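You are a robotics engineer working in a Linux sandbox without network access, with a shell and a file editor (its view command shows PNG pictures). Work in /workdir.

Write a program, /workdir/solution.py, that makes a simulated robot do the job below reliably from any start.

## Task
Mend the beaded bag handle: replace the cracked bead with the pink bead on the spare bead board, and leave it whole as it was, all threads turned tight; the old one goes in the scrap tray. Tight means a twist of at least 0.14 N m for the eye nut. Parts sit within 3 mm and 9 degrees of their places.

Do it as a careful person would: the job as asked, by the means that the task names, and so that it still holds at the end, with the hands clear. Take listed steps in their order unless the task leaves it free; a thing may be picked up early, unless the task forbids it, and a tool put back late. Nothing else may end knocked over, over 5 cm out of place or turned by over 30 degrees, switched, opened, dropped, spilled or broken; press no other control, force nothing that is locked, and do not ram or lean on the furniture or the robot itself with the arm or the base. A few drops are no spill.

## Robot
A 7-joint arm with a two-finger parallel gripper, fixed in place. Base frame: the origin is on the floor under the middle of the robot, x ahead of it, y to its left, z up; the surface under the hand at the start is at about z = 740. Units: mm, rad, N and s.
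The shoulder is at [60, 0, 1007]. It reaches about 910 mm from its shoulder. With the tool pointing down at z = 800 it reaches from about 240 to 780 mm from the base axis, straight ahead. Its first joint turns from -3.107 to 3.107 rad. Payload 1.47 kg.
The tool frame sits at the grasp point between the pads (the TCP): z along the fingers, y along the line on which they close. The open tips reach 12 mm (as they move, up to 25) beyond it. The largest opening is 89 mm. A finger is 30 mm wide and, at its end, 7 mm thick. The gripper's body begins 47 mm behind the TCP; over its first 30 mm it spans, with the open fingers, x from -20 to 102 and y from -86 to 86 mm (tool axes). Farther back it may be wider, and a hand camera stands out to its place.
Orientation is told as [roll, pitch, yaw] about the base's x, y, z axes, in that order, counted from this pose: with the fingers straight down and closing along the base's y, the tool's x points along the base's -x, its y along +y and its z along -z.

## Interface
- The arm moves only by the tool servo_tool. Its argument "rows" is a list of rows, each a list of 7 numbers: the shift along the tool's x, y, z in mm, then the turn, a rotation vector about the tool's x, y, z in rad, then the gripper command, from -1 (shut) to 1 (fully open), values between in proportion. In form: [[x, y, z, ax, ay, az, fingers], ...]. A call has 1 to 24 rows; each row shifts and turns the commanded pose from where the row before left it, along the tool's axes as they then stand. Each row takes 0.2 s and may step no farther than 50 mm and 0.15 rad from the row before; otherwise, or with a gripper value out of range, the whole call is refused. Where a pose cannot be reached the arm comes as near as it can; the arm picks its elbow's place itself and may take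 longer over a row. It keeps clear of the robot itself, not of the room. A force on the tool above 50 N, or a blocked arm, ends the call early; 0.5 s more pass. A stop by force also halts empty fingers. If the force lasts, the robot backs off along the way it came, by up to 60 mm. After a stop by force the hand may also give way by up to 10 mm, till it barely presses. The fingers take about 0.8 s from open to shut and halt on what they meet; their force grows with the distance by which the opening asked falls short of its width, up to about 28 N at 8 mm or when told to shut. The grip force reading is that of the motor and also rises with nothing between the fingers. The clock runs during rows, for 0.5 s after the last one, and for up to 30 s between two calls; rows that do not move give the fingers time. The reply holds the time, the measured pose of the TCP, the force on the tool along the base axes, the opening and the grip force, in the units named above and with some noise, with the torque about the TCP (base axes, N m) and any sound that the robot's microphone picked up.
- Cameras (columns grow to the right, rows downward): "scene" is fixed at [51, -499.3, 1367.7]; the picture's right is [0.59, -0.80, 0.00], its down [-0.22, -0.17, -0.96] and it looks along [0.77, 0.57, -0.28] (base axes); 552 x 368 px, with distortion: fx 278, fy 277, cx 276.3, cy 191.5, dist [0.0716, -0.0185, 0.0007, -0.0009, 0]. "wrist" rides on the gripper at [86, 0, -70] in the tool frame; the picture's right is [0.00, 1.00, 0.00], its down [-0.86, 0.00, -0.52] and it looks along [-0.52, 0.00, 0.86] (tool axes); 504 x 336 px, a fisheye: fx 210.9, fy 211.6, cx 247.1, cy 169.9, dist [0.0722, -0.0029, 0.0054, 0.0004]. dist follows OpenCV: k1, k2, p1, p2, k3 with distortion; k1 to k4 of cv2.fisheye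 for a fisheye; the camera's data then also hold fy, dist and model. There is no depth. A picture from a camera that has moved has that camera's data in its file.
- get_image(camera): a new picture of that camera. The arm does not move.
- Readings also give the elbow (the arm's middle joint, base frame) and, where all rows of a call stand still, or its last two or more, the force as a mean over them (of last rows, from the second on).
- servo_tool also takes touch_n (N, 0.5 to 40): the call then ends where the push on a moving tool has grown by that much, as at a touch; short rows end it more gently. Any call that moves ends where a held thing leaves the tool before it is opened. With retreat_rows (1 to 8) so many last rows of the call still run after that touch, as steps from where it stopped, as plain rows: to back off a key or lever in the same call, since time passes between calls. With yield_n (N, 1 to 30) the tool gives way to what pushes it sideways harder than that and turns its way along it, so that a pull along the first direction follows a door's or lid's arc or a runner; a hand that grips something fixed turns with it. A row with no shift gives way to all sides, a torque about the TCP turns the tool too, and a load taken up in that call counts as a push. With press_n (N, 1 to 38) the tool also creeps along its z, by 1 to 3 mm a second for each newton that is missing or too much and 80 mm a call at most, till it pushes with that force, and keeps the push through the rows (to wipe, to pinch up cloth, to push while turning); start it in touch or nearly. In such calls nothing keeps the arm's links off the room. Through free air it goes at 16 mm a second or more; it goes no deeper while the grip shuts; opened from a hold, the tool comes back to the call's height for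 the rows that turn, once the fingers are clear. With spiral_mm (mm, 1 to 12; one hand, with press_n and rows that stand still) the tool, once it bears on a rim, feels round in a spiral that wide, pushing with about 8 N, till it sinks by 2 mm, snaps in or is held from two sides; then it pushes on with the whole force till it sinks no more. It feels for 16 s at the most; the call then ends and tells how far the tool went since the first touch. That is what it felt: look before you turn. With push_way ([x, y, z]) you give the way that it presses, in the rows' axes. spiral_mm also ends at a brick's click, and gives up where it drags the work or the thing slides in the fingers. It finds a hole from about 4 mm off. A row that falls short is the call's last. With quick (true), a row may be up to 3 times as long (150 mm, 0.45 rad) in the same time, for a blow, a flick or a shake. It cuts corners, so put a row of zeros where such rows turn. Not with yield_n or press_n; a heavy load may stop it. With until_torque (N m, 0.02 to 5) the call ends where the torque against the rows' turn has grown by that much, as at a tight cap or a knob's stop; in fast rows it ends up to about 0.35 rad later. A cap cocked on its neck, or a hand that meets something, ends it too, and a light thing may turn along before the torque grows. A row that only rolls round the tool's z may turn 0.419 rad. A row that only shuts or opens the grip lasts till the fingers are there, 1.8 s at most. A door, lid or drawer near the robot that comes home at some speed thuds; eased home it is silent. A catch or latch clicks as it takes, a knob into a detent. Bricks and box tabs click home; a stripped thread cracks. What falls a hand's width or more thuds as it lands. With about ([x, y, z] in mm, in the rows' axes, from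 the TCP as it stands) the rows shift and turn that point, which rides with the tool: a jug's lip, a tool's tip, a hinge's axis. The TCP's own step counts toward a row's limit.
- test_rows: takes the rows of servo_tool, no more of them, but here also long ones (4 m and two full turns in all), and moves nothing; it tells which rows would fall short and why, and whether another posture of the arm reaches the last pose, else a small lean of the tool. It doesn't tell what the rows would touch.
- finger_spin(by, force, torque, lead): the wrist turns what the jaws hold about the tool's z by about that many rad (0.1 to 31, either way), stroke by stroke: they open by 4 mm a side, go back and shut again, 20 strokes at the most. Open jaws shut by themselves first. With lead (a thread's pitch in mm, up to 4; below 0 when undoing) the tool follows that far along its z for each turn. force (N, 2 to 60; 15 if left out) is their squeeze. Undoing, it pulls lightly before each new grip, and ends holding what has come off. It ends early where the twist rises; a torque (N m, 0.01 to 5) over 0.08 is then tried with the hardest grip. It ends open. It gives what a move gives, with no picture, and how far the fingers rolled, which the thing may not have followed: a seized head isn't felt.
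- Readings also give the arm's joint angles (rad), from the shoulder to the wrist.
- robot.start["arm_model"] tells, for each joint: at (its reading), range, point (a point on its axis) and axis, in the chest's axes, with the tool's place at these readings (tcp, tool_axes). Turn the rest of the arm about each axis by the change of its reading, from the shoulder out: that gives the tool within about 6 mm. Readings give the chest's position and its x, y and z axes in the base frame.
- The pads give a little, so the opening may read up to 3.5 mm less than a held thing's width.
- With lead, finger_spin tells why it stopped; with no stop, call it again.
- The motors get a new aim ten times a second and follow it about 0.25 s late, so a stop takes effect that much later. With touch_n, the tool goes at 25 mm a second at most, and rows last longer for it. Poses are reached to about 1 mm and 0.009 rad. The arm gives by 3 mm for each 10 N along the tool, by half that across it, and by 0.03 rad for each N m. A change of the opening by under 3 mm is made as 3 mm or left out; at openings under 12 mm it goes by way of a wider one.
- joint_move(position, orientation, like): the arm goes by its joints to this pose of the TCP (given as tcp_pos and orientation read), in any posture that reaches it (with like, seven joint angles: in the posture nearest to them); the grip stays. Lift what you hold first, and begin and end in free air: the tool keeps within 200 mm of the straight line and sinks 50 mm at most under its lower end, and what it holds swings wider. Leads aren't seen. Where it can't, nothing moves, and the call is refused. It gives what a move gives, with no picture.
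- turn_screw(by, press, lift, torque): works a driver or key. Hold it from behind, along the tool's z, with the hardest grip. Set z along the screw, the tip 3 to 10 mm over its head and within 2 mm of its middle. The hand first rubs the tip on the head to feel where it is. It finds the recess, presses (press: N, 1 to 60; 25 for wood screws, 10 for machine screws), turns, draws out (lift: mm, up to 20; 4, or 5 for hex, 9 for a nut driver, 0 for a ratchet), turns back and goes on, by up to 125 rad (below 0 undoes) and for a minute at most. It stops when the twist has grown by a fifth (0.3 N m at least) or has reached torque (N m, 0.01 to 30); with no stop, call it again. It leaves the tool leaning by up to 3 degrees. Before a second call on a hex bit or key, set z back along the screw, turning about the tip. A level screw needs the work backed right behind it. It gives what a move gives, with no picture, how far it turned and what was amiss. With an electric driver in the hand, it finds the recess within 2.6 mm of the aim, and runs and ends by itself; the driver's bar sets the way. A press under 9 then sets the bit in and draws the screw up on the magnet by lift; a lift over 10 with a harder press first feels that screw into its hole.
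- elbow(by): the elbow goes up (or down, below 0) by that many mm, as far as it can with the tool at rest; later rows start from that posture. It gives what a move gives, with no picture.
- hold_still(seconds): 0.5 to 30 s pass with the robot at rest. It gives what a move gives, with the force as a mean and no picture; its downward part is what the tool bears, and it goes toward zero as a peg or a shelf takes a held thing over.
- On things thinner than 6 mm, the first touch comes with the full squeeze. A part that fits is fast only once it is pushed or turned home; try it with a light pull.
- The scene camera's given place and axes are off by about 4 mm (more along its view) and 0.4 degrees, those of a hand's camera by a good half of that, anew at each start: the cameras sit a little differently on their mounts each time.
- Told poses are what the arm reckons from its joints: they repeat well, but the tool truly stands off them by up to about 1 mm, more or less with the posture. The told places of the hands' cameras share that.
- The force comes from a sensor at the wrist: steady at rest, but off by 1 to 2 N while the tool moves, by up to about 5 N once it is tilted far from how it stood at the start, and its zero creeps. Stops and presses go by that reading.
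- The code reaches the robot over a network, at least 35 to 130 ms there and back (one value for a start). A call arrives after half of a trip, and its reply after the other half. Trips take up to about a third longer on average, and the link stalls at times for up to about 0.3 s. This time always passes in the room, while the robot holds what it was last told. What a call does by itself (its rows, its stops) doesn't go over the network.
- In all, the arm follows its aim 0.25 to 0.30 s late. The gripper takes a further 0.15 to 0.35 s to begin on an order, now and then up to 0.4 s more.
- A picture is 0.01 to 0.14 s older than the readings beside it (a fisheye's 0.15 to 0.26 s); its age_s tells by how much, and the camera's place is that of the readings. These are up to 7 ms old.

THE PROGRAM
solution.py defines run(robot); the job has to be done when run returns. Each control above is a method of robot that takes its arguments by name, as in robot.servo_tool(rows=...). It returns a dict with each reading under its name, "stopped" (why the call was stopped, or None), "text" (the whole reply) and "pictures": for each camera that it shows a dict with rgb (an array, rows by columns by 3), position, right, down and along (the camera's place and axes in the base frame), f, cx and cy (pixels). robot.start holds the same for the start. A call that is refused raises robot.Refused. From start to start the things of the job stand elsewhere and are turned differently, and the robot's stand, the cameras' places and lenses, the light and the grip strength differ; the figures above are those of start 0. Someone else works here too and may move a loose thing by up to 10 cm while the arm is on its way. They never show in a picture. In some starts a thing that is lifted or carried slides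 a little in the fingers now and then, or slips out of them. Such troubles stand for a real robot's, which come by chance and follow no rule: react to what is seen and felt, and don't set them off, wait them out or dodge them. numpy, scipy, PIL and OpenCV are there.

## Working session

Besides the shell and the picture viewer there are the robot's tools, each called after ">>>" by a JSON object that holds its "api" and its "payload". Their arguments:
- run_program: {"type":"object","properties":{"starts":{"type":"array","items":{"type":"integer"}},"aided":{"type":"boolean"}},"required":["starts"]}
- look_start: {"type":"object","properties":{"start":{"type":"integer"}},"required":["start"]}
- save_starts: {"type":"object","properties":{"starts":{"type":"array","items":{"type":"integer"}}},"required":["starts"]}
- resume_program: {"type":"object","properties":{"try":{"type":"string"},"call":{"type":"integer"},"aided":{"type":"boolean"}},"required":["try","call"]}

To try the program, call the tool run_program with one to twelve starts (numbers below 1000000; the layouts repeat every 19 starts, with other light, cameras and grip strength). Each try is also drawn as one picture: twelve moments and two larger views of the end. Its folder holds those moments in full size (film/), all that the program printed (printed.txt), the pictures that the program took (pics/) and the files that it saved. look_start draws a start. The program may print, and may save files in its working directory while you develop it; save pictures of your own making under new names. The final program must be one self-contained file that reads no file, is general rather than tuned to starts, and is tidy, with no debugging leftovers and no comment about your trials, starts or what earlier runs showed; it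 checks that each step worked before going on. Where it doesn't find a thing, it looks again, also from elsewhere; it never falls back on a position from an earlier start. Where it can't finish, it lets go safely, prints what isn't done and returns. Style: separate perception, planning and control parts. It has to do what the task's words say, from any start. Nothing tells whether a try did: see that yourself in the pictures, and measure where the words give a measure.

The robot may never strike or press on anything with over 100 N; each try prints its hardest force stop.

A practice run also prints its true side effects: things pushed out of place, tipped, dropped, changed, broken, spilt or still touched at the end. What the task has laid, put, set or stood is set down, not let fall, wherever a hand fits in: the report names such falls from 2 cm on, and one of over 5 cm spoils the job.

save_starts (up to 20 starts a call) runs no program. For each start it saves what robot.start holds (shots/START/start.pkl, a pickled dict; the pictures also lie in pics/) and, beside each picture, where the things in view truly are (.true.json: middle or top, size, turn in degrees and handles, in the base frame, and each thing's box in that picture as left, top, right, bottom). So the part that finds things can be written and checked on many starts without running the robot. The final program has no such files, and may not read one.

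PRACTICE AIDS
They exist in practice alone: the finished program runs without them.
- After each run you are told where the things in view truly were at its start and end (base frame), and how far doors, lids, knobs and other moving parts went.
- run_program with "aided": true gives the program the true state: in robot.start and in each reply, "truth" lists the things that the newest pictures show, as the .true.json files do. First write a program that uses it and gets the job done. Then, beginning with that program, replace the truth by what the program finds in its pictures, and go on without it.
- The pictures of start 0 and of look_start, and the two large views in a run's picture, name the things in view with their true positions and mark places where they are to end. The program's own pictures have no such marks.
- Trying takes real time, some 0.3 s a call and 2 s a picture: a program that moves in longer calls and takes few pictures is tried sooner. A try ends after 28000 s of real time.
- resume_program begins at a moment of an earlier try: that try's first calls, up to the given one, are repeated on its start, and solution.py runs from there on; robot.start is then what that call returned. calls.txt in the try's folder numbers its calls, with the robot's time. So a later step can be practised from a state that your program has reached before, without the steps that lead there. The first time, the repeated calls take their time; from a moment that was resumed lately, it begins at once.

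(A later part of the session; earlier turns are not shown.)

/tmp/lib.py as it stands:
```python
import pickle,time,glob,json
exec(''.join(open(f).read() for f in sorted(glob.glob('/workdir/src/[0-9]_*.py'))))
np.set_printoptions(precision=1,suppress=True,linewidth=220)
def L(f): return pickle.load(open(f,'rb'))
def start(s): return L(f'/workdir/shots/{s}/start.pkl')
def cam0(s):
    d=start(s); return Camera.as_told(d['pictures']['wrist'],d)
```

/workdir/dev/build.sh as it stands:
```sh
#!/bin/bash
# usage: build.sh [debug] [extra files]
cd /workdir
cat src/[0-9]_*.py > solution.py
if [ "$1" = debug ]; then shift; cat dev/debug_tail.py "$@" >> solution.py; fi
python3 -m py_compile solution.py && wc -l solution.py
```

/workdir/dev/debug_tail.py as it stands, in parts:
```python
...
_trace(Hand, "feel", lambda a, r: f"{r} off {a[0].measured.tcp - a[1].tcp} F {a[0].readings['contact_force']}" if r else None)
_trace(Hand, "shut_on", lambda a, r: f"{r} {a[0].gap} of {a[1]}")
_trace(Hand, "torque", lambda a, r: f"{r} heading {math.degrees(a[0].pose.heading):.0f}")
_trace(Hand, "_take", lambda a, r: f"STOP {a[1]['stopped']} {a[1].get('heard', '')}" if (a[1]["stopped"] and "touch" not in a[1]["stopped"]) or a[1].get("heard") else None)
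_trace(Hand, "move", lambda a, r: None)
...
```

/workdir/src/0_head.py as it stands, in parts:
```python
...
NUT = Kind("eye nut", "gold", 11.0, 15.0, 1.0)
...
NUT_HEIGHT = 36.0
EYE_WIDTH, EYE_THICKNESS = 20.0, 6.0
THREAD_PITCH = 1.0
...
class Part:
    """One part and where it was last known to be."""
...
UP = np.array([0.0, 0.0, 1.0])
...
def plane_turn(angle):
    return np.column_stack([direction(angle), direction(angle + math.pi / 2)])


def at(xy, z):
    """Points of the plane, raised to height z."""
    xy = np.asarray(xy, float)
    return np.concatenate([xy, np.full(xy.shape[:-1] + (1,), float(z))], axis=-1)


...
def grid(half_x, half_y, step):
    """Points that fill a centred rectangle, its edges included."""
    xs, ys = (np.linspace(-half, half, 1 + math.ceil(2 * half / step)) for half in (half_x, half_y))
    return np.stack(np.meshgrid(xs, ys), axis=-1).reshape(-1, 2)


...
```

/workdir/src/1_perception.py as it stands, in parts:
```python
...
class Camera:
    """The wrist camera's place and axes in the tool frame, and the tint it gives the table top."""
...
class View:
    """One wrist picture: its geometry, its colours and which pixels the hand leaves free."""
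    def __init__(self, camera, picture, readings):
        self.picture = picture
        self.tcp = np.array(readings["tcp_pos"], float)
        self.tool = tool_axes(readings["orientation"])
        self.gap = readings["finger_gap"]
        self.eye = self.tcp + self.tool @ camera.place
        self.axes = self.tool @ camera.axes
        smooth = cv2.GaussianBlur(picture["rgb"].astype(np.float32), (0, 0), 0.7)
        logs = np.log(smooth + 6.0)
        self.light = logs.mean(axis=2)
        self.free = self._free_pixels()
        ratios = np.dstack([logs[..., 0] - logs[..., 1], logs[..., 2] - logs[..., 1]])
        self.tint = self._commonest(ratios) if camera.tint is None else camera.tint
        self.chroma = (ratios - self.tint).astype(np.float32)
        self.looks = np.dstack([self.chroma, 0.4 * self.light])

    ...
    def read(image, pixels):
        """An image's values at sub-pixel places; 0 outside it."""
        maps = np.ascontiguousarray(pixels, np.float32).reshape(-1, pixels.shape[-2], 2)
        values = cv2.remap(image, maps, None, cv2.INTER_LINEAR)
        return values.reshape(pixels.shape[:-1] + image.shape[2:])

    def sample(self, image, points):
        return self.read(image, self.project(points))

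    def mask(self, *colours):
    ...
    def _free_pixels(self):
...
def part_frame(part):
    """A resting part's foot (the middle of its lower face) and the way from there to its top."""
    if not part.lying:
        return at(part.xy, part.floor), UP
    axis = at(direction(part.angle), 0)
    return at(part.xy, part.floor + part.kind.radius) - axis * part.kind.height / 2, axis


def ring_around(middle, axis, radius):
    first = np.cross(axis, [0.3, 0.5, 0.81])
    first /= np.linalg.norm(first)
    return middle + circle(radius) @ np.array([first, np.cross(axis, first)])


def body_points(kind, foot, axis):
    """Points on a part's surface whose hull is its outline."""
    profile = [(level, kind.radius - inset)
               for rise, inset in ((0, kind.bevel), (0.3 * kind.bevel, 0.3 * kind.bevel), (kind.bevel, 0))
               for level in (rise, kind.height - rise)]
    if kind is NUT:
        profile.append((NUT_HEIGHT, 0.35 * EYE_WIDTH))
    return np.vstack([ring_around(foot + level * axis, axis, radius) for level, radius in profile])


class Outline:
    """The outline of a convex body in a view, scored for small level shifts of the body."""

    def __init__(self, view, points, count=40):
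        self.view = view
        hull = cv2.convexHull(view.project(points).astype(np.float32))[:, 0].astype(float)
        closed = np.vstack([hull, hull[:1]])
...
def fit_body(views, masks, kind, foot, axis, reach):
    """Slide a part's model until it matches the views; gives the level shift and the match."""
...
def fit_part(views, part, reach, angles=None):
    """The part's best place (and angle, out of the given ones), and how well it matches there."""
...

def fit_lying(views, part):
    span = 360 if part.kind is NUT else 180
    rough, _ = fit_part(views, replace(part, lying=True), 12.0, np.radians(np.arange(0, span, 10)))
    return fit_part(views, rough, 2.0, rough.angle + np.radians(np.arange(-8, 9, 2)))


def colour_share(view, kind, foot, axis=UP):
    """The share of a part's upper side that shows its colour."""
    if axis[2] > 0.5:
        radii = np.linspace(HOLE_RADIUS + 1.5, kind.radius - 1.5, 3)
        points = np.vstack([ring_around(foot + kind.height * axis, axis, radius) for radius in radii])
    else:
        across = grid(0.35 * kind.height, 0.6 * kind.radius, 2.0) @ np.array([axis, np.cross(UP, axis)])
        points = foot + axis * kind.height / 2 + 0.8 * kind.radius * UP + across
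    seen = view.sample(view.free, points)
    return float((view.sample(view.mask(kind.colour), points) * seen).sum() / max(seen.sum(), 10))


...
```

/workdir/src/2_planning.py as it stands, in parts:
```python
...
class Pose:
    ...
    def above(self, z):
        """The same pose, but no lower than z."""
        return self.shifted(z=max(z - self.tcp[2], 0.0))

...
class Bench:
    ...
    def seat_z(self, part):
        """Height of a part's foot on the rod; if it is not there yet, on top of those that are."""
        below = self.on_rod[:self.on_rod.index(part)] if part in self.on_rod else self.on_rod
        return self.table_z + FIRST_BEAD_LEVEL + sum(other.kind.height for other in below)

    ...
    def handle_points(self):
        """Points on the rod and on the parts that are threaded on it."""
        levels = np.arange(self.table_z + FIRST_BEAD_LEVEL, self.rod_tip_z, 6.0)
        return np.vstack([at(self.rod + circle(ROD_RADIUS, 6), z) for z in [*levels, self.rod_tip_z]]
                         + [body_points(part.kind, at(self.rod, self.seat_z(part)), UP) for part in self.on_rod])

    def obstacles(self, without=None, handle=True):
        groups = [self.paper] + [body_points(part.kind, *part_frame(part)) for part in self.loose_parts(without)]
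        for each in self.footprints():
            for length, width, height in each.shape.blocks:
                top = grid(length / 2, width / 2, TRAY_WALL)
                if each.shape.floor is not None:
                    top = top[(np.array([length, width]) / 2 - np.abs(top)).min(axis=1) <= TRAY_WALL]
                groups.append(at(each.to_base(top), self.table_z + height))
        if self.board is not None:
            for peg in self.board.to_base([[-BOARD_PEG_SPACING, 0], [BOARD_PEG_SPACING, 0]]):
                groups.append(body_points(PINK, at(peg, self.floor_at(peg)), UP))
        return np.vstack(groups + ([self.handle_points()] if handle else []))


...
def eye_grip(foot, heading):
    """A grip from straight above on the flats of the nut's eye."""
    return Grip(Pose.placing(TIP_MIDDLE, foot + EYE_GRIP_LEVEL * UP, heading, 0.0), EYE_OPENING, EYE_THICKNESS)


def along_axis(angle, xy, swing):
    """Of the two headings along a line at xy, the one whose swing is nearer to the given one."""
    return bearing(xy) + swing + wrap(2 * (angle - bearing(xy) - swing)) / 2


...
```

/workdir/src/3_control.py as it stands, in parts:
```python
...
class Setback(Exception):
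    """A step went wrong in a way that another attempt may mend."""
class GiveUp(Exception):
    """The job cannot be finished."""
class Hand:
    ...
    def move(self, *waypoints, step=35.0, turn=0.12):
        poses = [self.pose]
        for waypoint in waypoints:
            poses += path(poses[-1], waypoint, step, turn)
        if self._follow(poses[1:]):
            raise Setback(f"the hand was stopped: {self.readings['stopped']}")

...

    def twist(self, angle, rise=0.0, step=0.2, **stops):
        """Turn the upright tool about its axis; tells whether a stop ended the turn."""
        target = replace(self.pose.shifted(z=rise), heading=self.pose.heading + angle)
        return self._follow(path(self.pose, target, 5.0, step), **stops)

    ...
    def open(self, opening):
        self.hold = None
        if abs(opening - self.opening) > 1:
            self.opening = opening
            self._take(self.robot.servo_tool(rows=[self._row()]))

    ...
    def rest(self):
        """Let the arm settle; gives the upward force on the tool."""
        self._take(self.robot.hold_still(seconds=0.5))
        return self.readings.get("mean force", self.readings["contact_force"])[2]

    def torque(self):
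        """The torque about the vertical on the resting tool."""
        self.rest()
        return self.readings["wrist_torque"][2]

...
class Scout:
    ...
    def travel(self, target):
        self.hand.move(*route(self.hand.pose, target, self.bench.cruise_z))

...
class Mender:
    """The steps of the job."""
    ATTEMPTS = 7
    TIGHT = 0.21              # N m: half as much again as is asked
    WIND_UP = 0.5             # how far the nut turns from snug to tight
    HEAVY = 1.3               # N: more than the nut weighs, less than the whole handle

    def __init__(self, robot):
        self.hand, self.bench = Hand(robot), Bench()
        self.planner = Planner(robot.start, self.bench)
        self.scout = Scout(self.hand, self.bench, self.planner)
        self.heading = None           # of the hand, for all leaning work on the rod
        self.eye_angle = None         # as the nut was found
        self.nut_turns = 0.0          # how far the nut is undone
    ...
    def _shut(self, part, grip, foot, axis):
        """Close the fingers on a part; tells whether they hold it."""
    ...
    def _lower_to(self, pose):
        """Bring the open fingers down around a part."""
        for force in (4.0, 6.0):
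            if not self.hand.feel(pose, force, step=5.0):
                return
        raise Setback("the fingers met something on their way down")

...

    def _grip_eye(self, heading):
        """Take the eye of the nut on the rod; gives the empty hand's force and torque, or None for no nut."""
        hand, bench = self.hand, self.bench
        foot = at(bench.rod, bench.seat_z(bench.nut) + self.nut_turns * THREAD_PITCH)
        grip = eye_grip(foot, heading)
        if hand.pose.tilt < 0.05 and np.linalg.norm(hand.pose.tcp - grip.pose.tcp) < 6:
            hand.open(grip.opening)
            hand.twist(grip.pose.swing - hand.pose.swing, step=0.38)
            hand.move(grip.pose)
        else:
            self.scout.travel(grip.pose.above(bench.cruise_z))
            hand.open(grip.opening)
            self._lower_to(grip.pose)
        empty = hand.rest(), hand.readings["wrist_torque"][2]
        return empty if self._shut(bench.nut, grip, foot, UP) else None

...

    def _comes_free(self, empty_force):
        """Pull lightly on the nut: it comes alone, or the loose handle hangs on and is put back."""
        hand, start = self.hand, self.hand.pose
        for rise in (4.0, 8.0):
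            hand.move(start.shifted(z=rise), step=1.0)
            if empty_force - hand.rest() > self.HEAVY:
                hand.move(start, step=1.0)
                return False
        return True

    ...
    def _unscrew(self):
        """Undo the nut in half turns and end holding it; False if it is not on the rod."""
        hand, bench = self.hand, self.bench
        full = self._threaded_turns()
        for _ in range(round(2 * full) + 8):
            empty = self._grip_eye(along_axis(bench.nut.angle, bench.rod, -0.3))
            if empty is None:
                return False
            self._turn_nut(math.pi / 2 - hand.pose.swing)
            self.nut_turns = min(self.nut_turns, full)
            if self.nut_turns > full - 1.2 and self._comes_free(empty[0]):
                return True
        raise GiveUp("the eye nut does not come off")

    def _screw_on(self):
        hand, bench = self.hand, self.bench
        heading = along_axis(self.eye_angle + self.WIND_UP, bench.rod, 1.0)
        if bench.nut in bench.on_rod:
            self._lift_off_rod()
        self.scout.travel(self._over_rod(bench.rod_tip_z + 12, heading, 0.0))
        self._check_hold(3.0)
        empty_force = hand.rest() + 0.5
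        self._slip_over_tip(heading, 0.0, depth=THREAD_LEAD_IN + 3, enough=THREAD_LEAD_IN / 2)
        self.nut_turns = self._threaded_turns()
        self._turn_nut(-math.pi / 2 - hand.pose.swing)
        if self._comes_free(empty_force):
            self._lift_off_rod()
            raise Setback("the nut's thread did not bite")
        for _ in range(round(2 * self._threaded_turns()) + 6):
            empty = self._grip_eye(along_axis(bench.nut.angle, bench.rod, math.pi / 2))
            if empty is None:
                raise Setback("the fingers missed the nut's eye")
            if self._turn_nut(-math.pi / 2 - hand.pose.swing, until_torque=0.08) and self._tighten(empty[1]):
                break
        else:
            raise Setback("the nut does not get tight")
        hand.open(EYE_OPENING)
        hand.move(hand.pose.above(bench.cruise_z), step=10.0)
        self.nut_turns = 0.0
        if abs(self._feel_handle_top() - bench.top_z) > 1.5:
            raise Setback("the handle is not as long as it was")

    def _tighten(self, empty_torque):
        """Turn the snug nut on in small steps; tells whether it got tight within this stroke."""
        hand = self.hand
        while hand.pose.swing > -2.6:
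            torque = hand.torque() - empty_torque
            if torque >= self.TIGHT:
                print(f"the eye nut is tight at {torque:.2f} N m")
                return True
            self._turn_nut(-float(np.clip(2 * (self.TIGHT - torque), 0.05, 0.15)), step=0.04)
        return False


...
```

View /tmp/m.png

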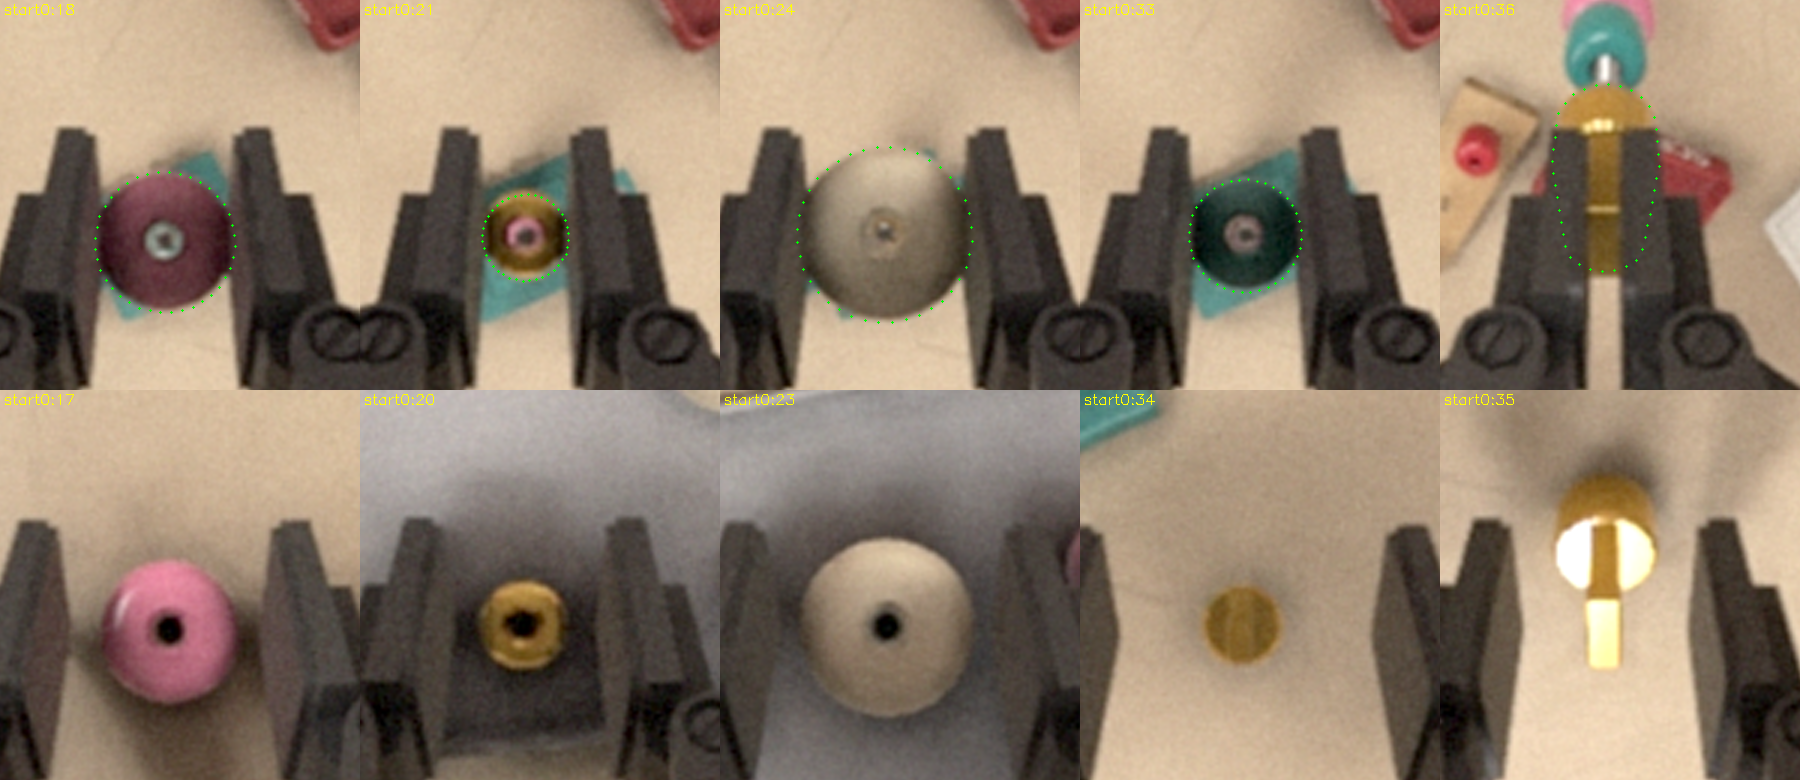

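```bash
cd /workdir; python3 - <<'E'
s=open('src/1_perception.py').read()
s=s.replace('''    if kind is NUT:
        profile.append((NUT_HEIGHT, 0.35 * EYE_WIDTH))
    return np.vstack([ring_around(foot + level * axis, axis, radius) for level, radius in profile])
''','''    return np.vstack([ring_around(foot + level * axis, axis, radius) for level, radius in profile])


def whole_points(kind, foot, axis):
    """The same, and for the nut the room that its eye may take."""
    levels = np.linspace(kind.height, NUT_HEIGHT, 4) if kind is NUT else []
    return np.vstack([body_points(kind, foot, axis)]
                     + [ring_around(foot + level * axis, axis, EYE_WIDTH / 2) for level in levels])
''')
old=s[s.index('def fit_lying'):s.index('def colour_share')]
new='''def fit_lying(views, part):
    rough, _ = fit_part(views, replace(part, lying=True), 12.0, np.radians(np.arange(0, 180, 10)))
    fine, match = fit_part(views, rough, 2.0, rough.angle + np.radians(np.arange(-8, 9, 2)))
    if part.kind is NUT:               # its eye is at the end where the gold runs on
        beyond = (grid(6.0, 8.0, 2.0) + [NUT.height / 2 + 9, 0]) @ plane_turn(fine.angle).T
        ahead, behind = (views[0].sample(views[0].mask("gold"), at(fine.xy + side * beyond, fine.floor + NUT.radius))
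                         for side in (1, -1))
        fine.angle += math.pi * (behind.sum() > ahead.sum())
    return fine, match


'''
s=s.replace(old,new)
s=s.replace('''    seen = view.sample(view.free, points)
    return float((view.sample(view.mask(kind.colour), points) * seen).sum() / max(seen.sum(), 10))''','''    seen = view.sample(view.free, points)
    coloured = np.maximum(view.mask(kind.colour), view.glare if kind.colour == "gold" else 0)
    return float((view.sample(coloured, points) * seen).sum() / max(seen.sum(), 10))''')
s=s.replace('''        self.free = self._free_pixels()
''','''        self.glare = (smooth[..., :2].min(axis=2) > 240).astype(np.float32)
        self.free = self._free_pixels()
''')
open('src/1_perception.py','w').write(s)
s=open('src/2_planning.py').read()
s=s.replace("[body_points(part.kind, at(self.rod, self.seat_z(part)), UP)","[whole_points(part.kind, at(self.rod, self.seat_z(part)), UP)").replace("[body_points(part.kind, *part_frame(part))","[whole_points(part.kind, *part_frame(part))")
open('src/2_planning.py','w').write(s)
s=open('src/3_control.py').read()
old=s[s.index('    def _grip_eye'):s.index('    def _comes_free')]
new='''    def _open_around_eye(self, heading):
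        """Bring the open fingers around the eye of the nut on the rod; gives the grip to take."""
        hand, bench = self.hand, self.bench
        grip = eye_grip(self._nut_foot(), heading)
        if hand.pose.tilt < 0.05 and np.linalg.norm(hand.pose.tcp - grip.pose.tcp) < 6:
            hand.open(grip.opening)
            hand.move(grip.pose, turn=self.FAST)
        else:
            self.scout.travel(grip.pose.above(bench.cruise_z))
            hand.open(grip.opening)
            self._lower_to(grip.pose)
        return grip

    def _nut_foot(self):
        return at(self.bench.rod, self.bench.seat_z(self.bench.nut) + self.nut_turns * THREAD_PITCH)

    def _turn_nut(self, angle, step, **stops):
        """Turn the held nut along its thread (above 0 undoes it); tells whether a stop ended the turn."""
        hand, before = self.hand, self.hand.pose.swing
        try:
            return hand.twist(angle, angle / (2 * math.pi) * THREAD_PITCH, step, **stops)
        finally:
            self.nut_turns += (hand.pose.swing - before) / (2 * math.pi)
            self.bench.nut.angle = hand.pose.heading

'''
s=s.replace(old,new)
old=s[s.index('        for _ in range(round(2 * full) + 8):'):s.index('    def _screw_on')]
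new='''        for _ in range(round(2 * full) + 8):
            grip = self._open_around_eye(along_axis(bench.nut.angle, bench.rod, -0.3))
            may_come_off = self.nut_turns > full - 1.2
            empty_force = hand.rest() if may_come_off else None
            if not self._shut(bench.nut, grip, self._nut_foot(), UP):
                return False
            self._turn_nut(math.pi / 2 - hand.pose.swing, self.SLOW if may_come_off or self.nut_turns < 0.2 else self.FAST)
            self.nut_turns = min(self.nut_turns, full)
            if may_come_off and self._comes_free(empty_force):
                return True
        raise GiveUp("the eye nut does not come off")

'''
s=s.replace(old,new)
s=s.replace('''        self._turn_nut(-math.pi / 2 - hand.pose.swing)
''','''        self._turn_nut(-math.pi / 2 - hand.pose.swing, self.SLOW)
''')
old=s[s.index('            empty = self._grip_eye(along_axis(bench.nut.angle, bench.rod, math.pi / 2))'):s.index('''                break
        else:
            raise Setback("the nut does not get tight")''')]
new='''            grip = self._open_around_eye(along_axis(bench.nut.angle, bench.rod, math.pi / 2))
            nearly_home = self.nut_turns < 0.9
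            empty_torque = hand.torque() if nearly_home else hand.readings["wrist_torque"][2]
            if not self._shut(bench.nut, grip, self._nut_foot(), UP):
                raise Setback("the fingers missed the nut's eye")
            snug = self._turn_nut(-math.pi / 2 - hand.pose.swing, self.SLOW if nearly_home else self.FAST, until_torque=0.08)
            if snug and self._tighten(empty_torque):
'''
s=s.replace(old,new)
s=s.replace('''    HEAVY = 1.3 ''','''    SLOW, FAST = 0.2, 0.36    # rad per row, in turning the nut
    HEAVY = 1.3 ''')
s=s.replace("def twist(self, angle, rise=0.0, step=0.2, **stops):","def twist(self, angle, rise, step, **stops):")
s=s.replace("0.05, 0.15)), step=0.04)","0.05, 0.15)), 0.04)")
open('src/3_control.py','w').write(s)
s=open('dev/debug_tail.py').read()
s=s.replace('''"touch" not in a[1]["stopped"])''','''"as much as was asked" not in a[1]["stopped"])''')
s=s.replace('''f"{r} {a[0].gap} of {a[1]}")''','''None if r and a[1] == 6 else f"{r} {a[0].gap} of {a[1]}")''')
open('dev/debug_tail.py','w').write(s)
E
dev/build.sh debug
cat > /tmp/t7.py <<'E'
exec(open('/tmp/lib.py').read())
for i,xy,fl in ((34,[551,214],740),(35,[551,214],740),(3,[650,250],917)):
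    d=L(f'/workdir/runs/014_start0/snap_{i:03d}.pkl'); v=View(Camera(*d['camera']),d['pic'],d)
    p,m=fit_part([v],Part(NUT,'',np.array(xy,float),fl),5); print(p.xy,m,colour_share(v,NUT,at(p.xy,fl)),fit_lying([v],p)[1])
d=L(f'/workdir/runs/014_start0/snap_036.pkl'); v=View(Camera(*d['camera']),d['pic'],d); n,f,a=d['hold']
print(fit_body([v],[v.mask('gold')],NUT,v.tcp+v.tool@f,v.tool@a,6))
E
python3 /tmp/t7.py
```

```text
1715 solution.py
[550.8 214. ] 1.8351709842681885 0.9997829794883728 1.3630311489105225
[550.7 214. ] 1.4800965785980225 0.6144070029258728 1.330035924911499
[650.7 250.5] 1.9946898221969604 0.8962266445159912 1.713836908340454
(array([-0.3, -0.2]), 1.5725349187850952)
```

>>> {"api": "run_program", "payload": {"starts": [105,109,111,99,102,108,97,107], "aided": true}}

```text
start 105: the program ran to its end; ended at 754 s after 427 calls; force stops 0; side effects: none; picture: runs/015_start105/film.png
truly, at the start (base frame, mm): teal bead middle [700.0, 150.0, 789.0], turned -90.0 degrees; pink bead middle [774.0, 99.0, 752.0], turned 29.0 degrees; cream bead middle [700.0, 150.0, 848.0], turned -90.0 degrees; pink bead middle [700.0, 150.0, 885.0], turned -90.0 degrees; teal bead middle [700.0, 150.0, 907.0], turned -90.0 degrees; eye nut middle [700.0, 150.0, 935.0], turned -90.0 degrees; cracked bead middle [700.0, 150.0, 811.0], turned -90.0 degrees; scrap tray top [820.0, -80.0, 744.0], turned -90.0 degrees
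truly, at the end (base frame, mm): teal bead middle [700.0, 150.0, 789.0], turned -90.0 degrees; pink bead middle [700.0, 150.0, 811.0], turned -59.0 degrees; cream bead middle [700.0, 150.0, 848.0], turned -101.0 degrees; spacer bead middle [700.0, 151.0, 868.0], turned -102.0 degrees; pink bead middle [700.0, 151.0, 885.0], turned -90.0 degrees; teal bead middle [700.0, 150.0, 907.0], turned -103.0 degrees; eye nut middle [700.0, 150.0, 935.0], turned 90.0 degrees; cracked bead middle [822.0, -80.0, 756.0], turned -106.0 degrees; scrap tray top [820.0, -80.0, 744.0], turned -90.0 degrees; handle rod middle [700.0, 150.0, 839.0], turned -91.0 degrees; red bead middle [710.0, -20.0, 764.0], turned -90.0 degrees
done: take off the eye nut
done: take off the teal bead
done: take off the pink bead
done: take off the spacer bead
done: take off the cream bead
done: take off the spacer bead
done: put the cracked bead in the scrap tray
done: thread on the spare bead
done: thread on the spacer bead
done: thread on the cream bead
done: thread on the spacer bead
done: thread on the pink bead
done: thread on the teal bead
setback: the eye nut is not between the fingers
the eye nut is tight at 0.21 N m
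done: screw on and tighten the eye nut
the handle is mended

start 109: the program ran to its end; ended at 721 s after 406 calls; force stops 0; side effects: none; picture: runs/015_start109/film.png
truly, at the start (base frame, mm): teal bead middle [566.0, -424.0, 789.0], turned -135.0 degrees; pink bead middle [403.0, -504.0, 752.0], turned 151.0 degrees; cream bead middle [566.0, -424.0, 848.0], turned -135.0 degrees; pink bead middle [566.0, -424.0, 885.0], turned -135.0 degrees; teal bead middle [566.0, -424.0, 907.0], turned -135.0 degrees; eye nut middle [566.0, -424.0, 935.0], turned -135.0 degrees; cracked bead middle [566.0, -424.0, 811.0], turned -135.0 degrees; scrap tray top [508.0, -637.0, 744.0], turned 61.0 degrees
truly, at the end (base frame, mm): teal bead middle [566.0, -425.0, 789.0], turned -135.0 degrees; pink bead middle [566.0, -424.0, 811.0], turned 165.0 degrees; cream bead middle [566.0, -425.0, 848.0], turned -145.0 degrees; spacer bead middle [565.0, -425.0, 868.0], turned -133.0 degrees; pink bead middle [565.0, -425.0, 885.0], turned -134.0 degrees; teal bead middle [566.0, -425.0, 907.0], turned -135.0 degrees; eye nut middle [565.0, -425.0, 935.0], turned -133.0 degrees; cracked bead middle [509.0, -638.0, 756.0], turned -67.0 degrees; scrap tray top [508.0, -637.0, 744.0], turned 61.0 degrees; red bead middle [452.0, -552.0, 764.0], turned -135.0 degrees
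done: take off the eye nut
done: take off the teal bead
done: take off the pink bead
done: take off the spacer bead
done: take off the cream bead
done: take off the spacer bead
done: put the cracked bead in the scrap tray
done: thread on the spare bead
done: thread on the spacer bead
done: thread on the cream bead
done: thread on the spacer bead
done: thread on the pink bead
done: thread on the teal bead
the eye nut is tight at 0.21 N m
done: screw on and tighten the eye nut
the handle is mended

start 111: the program ran to its end; ended at 842 s after 470 calls; force stops 0; side effects: none; picture: runs/015_start111/film.png
truly, at the start (base frame, mm): teal bead middle [600.0, 200.0, 789.0], turned -90.0 degrees; pink bead middle [590.0, 104.0, 753.0], turned -57.0 degrees; cream bead middle [600.0, 200.0, 848.0], turned -90.0 degrees; pink bead middle [600.0, 200.0, 885.0], turned -90.0 degrees; teal bead middle [600.0, 200.0, 907.0], turned -90.0 degrees; eye nut middle [600.0, 200.0, 935.0], turned -90.0 degrees; cracked bead middle [600.0, 200.0, 811.0], turned -90.0 degrees; scrap tray top [720.0, -30.0, 744.0], turned -90.0 degrees
truly, at the end (base frame, mm): teal bead middle [600.0, 200.0, 789.0], turned -90.0 degrees; pink bead middle [601.0, 200.0, 811.0], turned -149.0 degrees; cream bead middle [600.0, 200.0, 848.0], turned -90.0 degrees; pink bead middle [600.0, 200.0, 885.0], turned -77.0 degrees; teal bead middle [600.0, 200.0, 907.0], turned -90.0 degrees; eye nut middle [600.0, 200.0, 935.0], turned -93.0 degrees; cracked bead middle [720.0, -29.0, 756.0], turned -110.0 degrees; scrap tray top [720.0, -30.0, 744.0], turned -90.0 degrees; red bead middle [518.0, 105.0, 764.0], turned -51.0 degrees; spare bead board middle [555.0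, 58.0, 751.0], turned -51.0 degrees; blue bead middle [593.0, 11.0, 762.0], turned -51.0 degrees
done: take off the eye nut
done: take off the teal bead
done: take off the pink bead
done: take off the spacer bead
done: take off the cream bead
done: take off the spacer bead
done: put the cracked bead in the scrap tray
done: thread on the spare bead
done: thread on the spacer bead
done: thread on the cream bead
done: thread on the spacer bead
done: thread on the pink bead
done: thread on the teal bead
setback: the eye nut is not between the fingers
the eye nut is tight at 0.21 N m
done: screw on and tighten the eye nut
the handle is mended

start 99: the program ran to its end; ended at 772 s after 444 calls; force stops 0; side effects: none; picture: runs/015_start99/film.png
truly, at the start (base frame, mm): teal bead middle [600.0, 250.0, 789.0], turned -90.0 degrees; pink bead middle [547.0, 252.0, 752.0], turned -139.0 degrees; cream bead middle [600.0, 250.0, 848.0], turned -90.0 degrees; pink bead middle [600.0, 250.0, 885.0], turned -90.0 degrees; teal bead middle [600.0, 250.0, 907.0], turned -90.0 degrees; eye nut middle [600.0, 250.0, 935.0], turned -90.0 degrees; cracked bead middle [600.0, 250.0, 811.0], turned -90.0 degrees; scrap tray top [720.0, 20.0, 744.0], turned -90.0 degrees
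truly, at the end (base frame, mm): teal bead middle [600.0, 250.0, 789.0], turned -90.0 degrees; pink bead middle [600.0, 250.0, 811.0], turned -133.0 degrees; cream bead middle [600.0, 250.0, 848.0], turned -91.0 degrees; pink bead middle [600.0, 250.0, 885.0], turned -79.0 degrees; teal bead middle [600.0, 250.0, 907.0], turned -95.0 degrees; eye nut middle [600.0, 250.0, 935.0], turned -88.0 degrees; cracked bead middle [722.0, 23.0, 756.0], turned -110.0 degrees; scrap tray top [720.0, 20.0, 744.0], turned -90.0 degrees; red bead middle [610.0, 80.0, 764.0], turned -90.0 degrees; spare bead board middle [610.0, 20.0, 751.0], turned -90.0 degrees; blue bead middle [610.0, -40.0, 762.0], turned -90.0 degrees
done: take off the eye nut
done: take off the teal bead
done: take off the pink bead
setback: the spacer bead slipped out of the fingers
done: take off the spacer bead
done: take off the cream bead
done: take off the spacer bead
done: put the cracked bead in the scrap tray
done: thread on the spare bead
setback: the spacer bead slipped out of the fingers
done: thread on the spacer bead
done: thread on the cream bead
done: thread on the spacer bead
done: thread on the pink bead
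done: thread on the teal bead
the eye nut is tight at 0.23 N m
done: screw on and tighten the eye nut
the handle is mended

start 102: the program ran to its end; ended at 726 s after 415 calls; force stops 0; side effects: none; picture: runs/015_start102/film.png
truly, at the start (base frame, mm): pink bead middle [670.0, 151.0, 752.0], turned -32.0 degrees; cream bead middle [650.0, 250.0, 848.0], turned -90.0 degrees; pink bead middle [650.0, 250.0, 885.0], turned -90.0 degrees; teal bead middle [650.0, 250.0, 907.0], turned -90.0 degrees; eye nut middle [650.0, 250.0, 935.0], turned -90.0 degrees; cracked bead middle [650.0, 250.0, 811.0], turned -90.0 degrees; scrap tray top [770.0, 20.0, 744.0], turned -90.0 degrees
truly, at the end (base frame, mm): teal bead middle [650.0, 250.0, 789.0], turned -90.0 degrees; pink bead middle [650.0, 250.0, 811.0], turned -36.0 degrees; cream bead middle [650.0, 251.0, 848.0], turned -90.0 degrees; spacer bead middle [650.0, 251.0, 868.0], turned -101.0 degrees; pink bead middle [650.0, 250.0, 885.0], turned -91.0 degrees; teal bead middle [650.0, 250.0, 907.0], turned -91.0 degrees; eye nut middle [650.0, 250.0, 935.0], turned -92.0 degrees; cracked bead middle [771.0, 20.0, 756.0], turned -109.0 degrees; scrap tray top [770.0, 20.0, 744.0], turned -90.0 degrees; red bead middle [660.0, 80.0, 764.0], turned -90.0 degrees; spare bead board middle [660.0, 20.0, 751.0], turned -90.0 degrees
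done: take off the eye nut
done: take off the teal bead
done: take off the pink bead
done: take off the spacer bead
done: take off the cream bead
done: take off the spacer bead
done: put the cracked bead in the scrap tray
done: thread on the spare bead
done: thread on the spacer bead
done: thread on the cream bead
done: thread on the spacer bead
done: thread on the pink bead
done: thread on the teal bead
the eye nut is tight at 0.21 N m
done: screw on and tighten the eye nut
the handle is mended

start 108: the program ran to its end; ended at 740 s after 414 calls; force stops 0; side effects: none; picture: runs/015_start108/film.png
truly, at the start (base frame, mm): pink bead middle [612.0, 195.0, 752.0], turned -44.0 degrees; cream bead middle [600.0, 300.0, 848.0], turned -90.0 degrees; pink bead middle [600.0, 300.0, 885.0], turned -90.0 degrees; teal bead middle [600.0, 300.0, 907.0], turned -90.0 degrees; eye nut middle [600.0, 300.0, 935.0], turned -90.0 degrees; cracked bead middle [600.0, 300.0, 811.0], turned -90.0 degrees; scrap tray top [508.0, 266.0, 744.0], turned -75.0 degrees
truly, at the end (base frame, mm): teal bead middle [600.0, 300.0, 789.0], turned -91.0 degrees; pink bead middle [600.0, 300.0, 811.0], turned -36.0 degrees; cream bead middle [600.0, 301.0, 848.0], turned -91.0 degrees; pink bead middle [600.0, 300.0, 885.0], turned -91.0 degrees; teal bead middle [600.0, 300.0, 907.0], turned -91.0 degrees; eye nut middle [600.0, 300.0, 935.0], turned -90.0 degrees; cracked bead middle [509.0, 266.0, 756.0], turned -88.0 degrees; scrap tray top [508.0, 266.0, 744.0], turned -75.0 degrees; scrap tray middle [508.0, 266.0, 752.0], turned -75.0 degrees; red bead middle [610.0, 130.0, 764.0], turned -90.0 degrees; spare bead board middle [610.0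, 70.0, 751.0], turned -90.0 degrees; blue bead middle [610.0, 10.0, 762.0], turned -90.0 degrees
done: take off the eye nut
done: take off the teal bead
done: take off the pink bead
done: take off the spacer bead
done: take off the cream bead
done: take off the spacer bead
done: put the cracked bead in the scrap tray
done: thread on the spare bead
done: thread on the spacer bead
done: thread on the cream bead
done: thread on the spacer bead
done: thread on the pink bead
done: thread on the teal bead
the eye nut is tight at 0.21 N m
done: screw on and tighten the eye nut
the handle is mended

start 97: the program ran to its end; ended at 749 s after 415 calls; force stops 0; side effects: none; picture: runs/015_start97/film.png
truly, at the start (base frame, mm): teal bead middle [650.0, 200.0, 789.0], turned -90.0 degrees; pink bead middle [616.0, 144.0, 752.0], turned -106.0 degrees; cream bead middle [650.0, 200.0, 848.0], turned -90.0 degrees; pink bead middle [650.0, 200.0, 885.0], turned -90.0 degrees; teal bead middle [650.0, 200.0, 907.0], turned -90.0 degrees; eye nut middle [650.0, 200.0, 935.0], turned -90.0 degrees; cracked bead middle [650.0, 200.0, 811.0], turned -90.0 degrees; scrap tray top [561.0, 7.0, 744.0], turned 13.0 degrees; scrap tray middle [561.0, 7.0, 752.0], turned 13.0 degrees; blue bead middle [660.0, -90.0, 762.0], turned -90.0 degrees; red bead middle [660.0, 30.0, 764.0], turned -90.0 degrees; spare bead board middle [660.0, -30.0, 751.0], turned -90.0 degrees
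truly, at the end (base frame, mm): teal bead middle [650.0, 200.0, 789.0], turned -91.0 degrees; pink bead middle [650.0, 201.0, 811.0], turned 165.0 degrees; cream bead middle [650.0, 200.0, 848.0], turned -91.0 degrees; spacer bead middle [650.0, 201.0, 868.0], turned -102.0 degrees; pink bead middle [650.0, 200.0, 885.0], turned -91.0 degrees; teal bead middle [650.0, 201.0, 907.0], turned -102.0 degrees; eye nut middle [650.0, 200.0, 935.0], turned -91.0 degrees; cracked bead middle [562.0, 8.0, 756.0], turned -118.0 degrees; scrap tray top [561.0, 7.0, 744.0], turned 13.0 degrees; scrap tray middle [561.0, 7.0, 752.0], turned 13.0 degrees; red bead middle [660.0, 30.0, 764.0], turned -90.0 degrees; spare bead board middle [660.0, -30.0, 751.0], turned -90.0 degrees
done: take off the eye nut
done: take off the teal bead
done: take off the pink bead
done: take off the spacer bead
done: take off the cream bead
done: take off the spacer bead
done: put the cracked bead in the scrap tray
done: thread on the spare bead
done: thread on the spacer bead
done: thread on the cream bead
done: thread on the spacer bead
done: thread on the pink bead
done: thread on the teal bead
the eye nut is tight at 0.21 N m
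done: screw on and tighten the eye nut
the handle is mended

start 107: the program ran to its end; ended at 760 s after 414 calls; force stops 0; side effects: none; picture: runs/015_start107/film.png
truly, at the start (base frame, mm): teal bead middle [550.0, 100.0, 789.0], turned -90.0 degrees; pink bead middle [491.0, -10.0, 752.0], turned -42.0 degrees; cream bead middle [550.0, 100.0, 848.0], turned -90.0 degrees; pink bead middle [550.0, 100.0, 885.0], turned -90.0 degrees; teal bead middle [550.0, 100.0, 907.0], turned -90.0 degrees; eye nut middle [550.0, 100.0, 935.0], turned -90.0 degrees; cracked bead middle [550.0, 100.0, 811.0], turned -90.0 degrees; scrap tray top [670.0, -130.0, 744.0], turned -90.0 degrees; blue bead middle [560.0, -190.0, 762.0], turned -90.0 degrees
truly, at the end (base frame, mm): teal bead middle [550.0, 99.0, 789.0], turned -90.0 degrees; pink bead middle [551.0, 100.0, 811.0], turned -32.0 degrees; cream bead middle [550.0, 100.0, 848.0], turned -89.0 degrees; pink bead middle [550.0, 100.0, 885.0], turned 147.0 degrees; teal bead middle [550.0, 100.0, 907.0], turned -90.0 degrees; eye nut middle [550.0, 100.0, 935.0], turned -90.0 degrees; cracked bead middle [671.0, -129.0, 756.0], turned -110.0 degrees; scrap tray top [670.0, -130.0, 744.0], turned -90.0 degrees; red bead middle [560.0, -70.0, 764.0], turned -90.0 degrees; spare bead board middle [560.0, -130.0, 751.0], turned -90.0 degrees; bead tray middle [590.0, 340.0, 746.0], turned -90.0 degrees; blue bead middle [560.0, -190.0, 762.0], turned -90.0 degrees
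done: take off the eye nut
done: take off the teal bead
done: take off the pink bead
done: take off the spacer bead
done: take off the cream bead
done: take off the spacer bead
done: put the cracked bead in the scrap tray
done: thread on the spare bead
done: thread on the spacer bead
done: thread on the cream bead
done: thread on the spacer bead
done: thread on the pink bead
done: thread on the teal bead
the eye nut is tight at 0.23 N m
done: screw on and tighten the eye nut
the handle is mended
```

```bash
cd /workdir; f(){ sed 's/ q=\[.*//; s/look_from\/_look2//; s/\/_look2//' | cut -c1-190; }
echo ---99; grep -n -B5 -A9 'slipped' runs/015_start99/log.txt | f | awk '!s[$0]++' | head -50
echo ---105; grep -B7 -A9 'not between' runs/015_start105/log.txt | f
echo ---111; grep -B7 -A9 'not between' runs/015_start111/log.txt | f
echo; grep -A22 'cracked bead _scrap' runs/015_start111/log.txt | f
echo ---107; grep -A14 '=== spacer bead _thread' runs/015_start107/log.txt | tail -15| f
```

```text
---99
34-  feel True off [-0.2 -0.2  5.3] F [-0.2, -0.1, 1.5]
35-  _carry === pink bead _park t=229.4
36-LOOK 8 _pinch_on_rod/ t=235.7 tcp=[593.8, 252.1, 971.3]
37-  fit_rod_tip [600.9 249.8] 1.57 | truth teal bead err [ 0.9 -0.2] z 789.0 yaw -89.0 tilt 0
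38-  shut_on True 17.6 of 18.0
39:  _take raised Setback('the spacer bead slipped out of the fingers')
40:  move raised Setback('the spacer bead slipped out of the fingers')
41:  _carry raised Setback('the spacer bead slipped out of the fingers')
42-LOOK 9 _pinch_on_rod/ t=249.2 tcp=[593.3, 252.4, 972.2]
43-  fit_rod_tip [601. 250.] 1.51 | truth teal bead err [ 1. -0.] z 789.0 yaw -89.0 tilt 0
44-  shut_on True 18.0 of 18.0
45-  _set_down [599.5 477.3] floor 744 swing -0.81 tilt 0.82 lying False
46-  feel True off [0.2 0.2 4.8] F [-0.3, -0.5, 1.2]
47-  _carry === spacer bead _park t=267.6
48-LOOK 10 _pinch_on_rod/ t=274.0 tcp=[593.5, 252.1, 975.9]
49-  fit_rod_tip [599.4 249.6] 0.99 | truth teal bead err [-0.6 -0.4] z 789.0 yaw -89.0 tilt 0
50-  shut_on True 31.2 of 32.0
--
87-  recognise spacer bead [599.1 532.5] floor 744 lying False -4 | truth spacer bead err [0.1 0.5] z 748.0 yaw -71.0 tilt 0
88-  pick swing -0.81 tilt 0.82 ready True
89-LOOK 21 _take_from_table/_pick t=417.3 tcp=[590.9, 533.9, 774.4]
90-  fit_body spacer bead [-0.   0.2] 2.70
91-  shut_on True 17.2 of 18.0
92:  _take raised Setback('the spacer bead slipped out of the fingers')
93:  move raised Setback('the spacer bead slipped out of the fingers')
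94:  _carry raised Setback('the spacer bead slipped out of the fingers')
95-LOOK 22 overview/ t=431.1 tcp=[539.0, 327.1, 1050.0]
96-LOOK 23 _inspect/ t=438.9 tcp=[544.7, 336.0, 815.3]
97-  recognise spacer bead [550.3 333.5] floor 740 lying False -4 | truth spacer bead err [0.3 0.5] z 744.0 yaw -173.0 tilt 0
98-  pick swing -0.81 tilt 0.82 ready True
99-LOOK 24 _take_from_table/_pick t=445.2 tcp=[542.7, 335.4, 770.5]
100-  fit_body spacer bead [ 1.8 -0.3] 2.36
101-  shut_on True 18.0 of 18.0
102-LOOK 25 _thread/_check_hold t=452.5 tcp=[592.9, 252.8, 970.5]
103-   held truth spacer bead [-1.3  0.3  0.7] {'tilt': 1, 'yaw': 179.0}
---105
  _carry === teal bead _thread t=543.2
LOOK 33 _inspect/ t=548.6 tcp=[595.0, 134.7, 816.7]
  find_eye_angle 146
  recognise eye nut [602.1 130.4] floor 740 lying False 146 | truth eye nut err [ 1.1 -0.6] z 758.0 yaw 146.0 tilt 0
  pick swing -0.81 tilt 0.00 ready True
LOOK 34 _take_from_table/_pick t=557.6 tcp=[602.1, 129.9, 784.4]
  fit_body eye nut [5.5 0.2] 0.09
  _carry raised Setback('the eye nut is not between the fingers')
LOOK 35 _inspect/ t=565.1 tcp=[596.2, 134.4, 816.9]
  find_eye_angle 123
  recognise None
LOOK 36 overview/ t=571.5 tcp=[539.1, 146.0, 1050.1]
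LOOK 37 _inspect/ t=580.0 tcp=[593.0, 201.1, 816.8]
  find_eye_angle 147
  recognise eye nut [601.3 197.4] floor 740 lying False 147 | truth eye nut err [0.3 0.4] z 758.0 yaw 147.0 tilt 0
  pick swing 2.25 tilt 0.00 ready True
LOOK 38 _take_from_table/_pick t=595.0 tcp=[601.1, 197.8, 785.0]
---111
  _carry === teal bead _thread t=598.5
LOOK 36 _inspect/ t=604.9 tcp=[590.4, 358.3, 819.1]
  find_eye_angle 170
  recognise eye nut [597.8 356.8] floor 744 lying False 170 | truth eye nut err [ 0.8 -1.2] z 762.0 yaw 165.0 tilt 0
  pick swing -0.71 tilt 0.00 ready True
LOOK 37 _take_from_table/_pick t=613.9 tcp=[597.6, 356.5, 787.6]
  fit_body eye nut [1.8 1. ] 0.27
  _carry raised Setback('the eye nut is not between the fingers')
LOOK 38 _inspect/ t=622.0 tcp=[590.6, 358.6, 819.9]
  find_eye_angle 120
  recognise None
LOOK 39 overview/ t=628.8 tcp=[533.2, 350.8, 1049.6]
LOOK 40 _inspect/ t=638.0 tcp=[648.5, 400.1, 819.5]
  find_eye_angle 162
  recognise eye nut [656.1 398.3] floor 744 lying False 162 | truth eye nut err [ 1.1 -0.7] z 762.0 yaw 164.0 tilt 0
  pick swing -1.21 tilt 0.82 ready False
LOOK 41 _take_from_table/_pick t=646.6 tcp=[650.6, 402.6, 775.6]

  _carry === cracked bead _scrap t=355.5
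LOOK 15 _inspect/ t=364.6 tcp=[586.4, 105.6, 818.2]
  recognise spare bead [590.9 104.2] floor 740 lying True 34 | truth pink bead err [0.9 0.2] z 753.0 yaw -57.0 tilt 90
LOOK 16 _inspect/ t=367.2 tcp=[586.0, 98.0, 818.1]
  recognise spare bead [590.9 104.8] floor 740 lying True 36 | truth pink bead err [0.9 0.8] z 753.0 yaw -57.0 tilt 90
  pick swing 0.30 tilt -0.44 ready False
LOOK 17 _take_from_table/_pick t=379.1 tcp=[602.8, 110.9, 771.6]
  fit_body pink bead [ 0.2 -0.3] 1.73
  shut_on True 27.2 of 27.0
  _set_down None
  _set_down [498.7 222.5] floor 740 swing -0.82 tilt 0.92 lying False
  feel True off [0.1 0.5 8.6] F [0.3, 0.1, 1.1]
  feel True off [-0.1  0.6  8.6] F [-0.3, 0.1, 0.9]
LOOK 18 _inspect/ t=402.8 tcp=[492.2, 225.6, 819.0]
  recognise spare bead [497.9 221.5] floor 740 lying False -22 | truth pink bead err [ 0.9 -0.5] z 752.0 yaw -143.0 tilt 0
  pick swing -0.81 tilt 0.82 ready True
LOOK 19 _take_from_table/_pick t=409.0 tcp=[490.6, 224.3, 773.6]
  fit_body pink bead [0.  0.5] 2.26
  shut_on True 26.8 of 27.0
LOOK 20 _thread/_check_hold t=416.0 tcp=[593.6, 202.3, 975.1]
   held truth pink bead [-0.4  1.2  0.7] {'tilt': 0, 'yaw': -148.0}
  fit_body pink bead [0. 0.] 2.65
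  _slip_over_tip in at 915.3
---107
  _carry === spacer bead _thread t=496.1
LOOK 28 _inspect/ t=508.4 tcp=[607.6, 265.1, 822.6]
  recognise pink bead [603.6 273.1] floor 744 lying False -10 | truth pink bead err [-0.4  0.1] z 756.0 yaw -63.0 tilt 0
  pick swing 1.51 tilt 0.82 ready True
LOOK 29 _take_from_table/_pick t=514.8 tcp=[606.2, 266.2, 777.2]
  fit_body pink bead [-0.2 -0.7] 2.42
  shut_on True 26.4 of 27.0
LOOK 30 _thread/_check_hold t=527.9 tcp=[544.3, 103.4, 974.3]
   held truth pink bead [0.1 0.6 0.1] {'tilt': 0, 'yaw': 148.0}
  fit_body pink bead [ 0.2 -0.3] 2.57
  _slip_over_tip in at 913.9
  feel True off [ 0.5 -0.1  3.6] F [1.3, -1.2, 1.0]
  _carry === pink bead _thread t=539.1
LOOK 31 _inspect/ t=545.6 tcp=[540.7, 313.7, 820.9]
  recognise teal bead [549.2 313.9] floor 744 lying False -16 | truth teal bead err [ 0.2 -0.1] z 754.0 yaw -69.0 tilt 0
```

```bash
cd /workdir; cat > dev/stats.py <<'E'
import sys,re,collections,numpy as np
for run in sys.argv[1:]:
    t=open(run+'/log.txt').read(); o=[run.split('/')[-1]]
    o.append('crack '+' '.join(re.findall(r'crack_strength ([\d.]+)',t)))
    o.append('top '+' '.join(re.findall(r'_feel_handle_top ([\d.]+)',t)))
    o.append('eye '+re.findall(r'find_eye_angle (\S+)',t)[0])
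    M=collections.defaultdict(list)
    for n,m in re.findall(r'fit_body (\w+) \w+ \[.*\] ([-\d.]+)',t): M[n].append(float(m))
    o.append('min '+' '.join(f'{n[:2]}{min(v):.1f}' for n,v in M.items()))
    H=[(np.array(a.split(),float),int(b)) for a,b in re.findall(r"_check_hold.*\n\s+held truth [\w ]+ \[(.*)\] \{'tilt': (\d+)",t)]
    if H: o.append('held xy %.1f z %.1f tilt %d'%(max(np.linalg.norm(h[:2]) for h,_ in H),max(abs(h[2]) for h,_ in H),max(b for _,b in H)))
    o.append('pull '+' '.join(re.findall(r'rest ([-\d.]+)',t)))
    o.append('tq '+' '.join(re.findall(r'torque ([-\d.]+) heading',t)[-4:]))
    o.append('blocked %d'%len(re.findall(r'feel True off \[[^\]]*\] F \[.*\]\n  feel',t)))
    print(' | '.join(o))
E
python3 dev/stats.py runs/015_*
```

```text
015_start102 | crack 0.136 0.038 | top 952.96 952.66 | eye 90 | min ey1.7 pi2.4 sp2.6 cr1.3 te2.2 | held xy 1.1 z 0.4 tilt 1 | pull -2.54 -0.47 -0.47 -0.42 -2.14 | tq 0.11 0.15 0.19 0.21 | blocked 0
015_start105 | crack 0.167 0.022 | top 952.87 952.76 | eye 90 | min ey0.1 pi2.2 sp2.6 cr1.3 te2.2 | held xy 1.2 z 0.7 tilt 1 | pull -1.71 -0.07 -0.19 -0.69 -2.64 | tq 0.09 0.15 0.18 0.21 | blocked 0
015_start107 | crack 0.137 0.034 | top 952.66 952.47 | eye 91 | min ey1.6 pi2.3 sp2.6 cr1.1 te2.2 | held xy 1.8 z 0.9 tilt 1 | pull -2.34 -0.5 -0.74 -0.83 -2.72 | tq 0.11 0.17 0.18 0.22 | blocked 0
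015_start108 | crack 0.167 0.041 | top 952.26 952.26 | eye 91 | min ey1.5 pi2.4 sp2.7 cr1.2 te2.1 | held xy 2.4 z 1.1 tilt 0 | pull -2.16 -0.6 -0.7 -0.6 -2.67 | tq 0.09 0.13 0.17 0.23 | blocked 0
015_start109 | crack 0.213 0.050 | top 953.16 952.96 | eye 47 | min ey1.5 pi2.3 sp2.7 cr1.4 te2.2 | held xy 1.8 z 0.7 tilt 1 | pull -2.1 -0.29 -0.25 -0.34 -2.01 | tq 0.1 0.13 0.18 0.24 | blocked 0
015_start111 | crack 0.171 0.022 | top 952.76 952.66 | eye 90 | min ey0.3 pi1.7 sp2.7 cr1.2 te2.2 | held xy 2.1 z 0.7 tilt 1 | pull -2.26 -0.91 -0.77 -0.59 -2.41 | tq 0.11 0.15 0.2 0.22 | blocked 1
015_start97 | crack 0.185 0.024 | top 953.06 952.66 | eye 91 | min ey1.5 pi2.3 sp2.6 cr1.1 te2.1 | held xy 0.9 z 0.5 tilt 1 | pull -2.54 -0.26 -0.37 -0.26 -2.06 | tq 0.1 0.18 0.21 0.22 | blocked 0
015_start99 | crack 0.168 0.039 | top 952.66 952.56 | eye 91 | min ey1.5 pi2.3 sp2.4 cr1.1 te2.2 | held xy 1.4 z 0.8 tilt 1 | pull -1.9 -0.37 -0.01 -0.15 -1.62 | tq 0.08 0.12 0.19 0.22 | blocked 0
```

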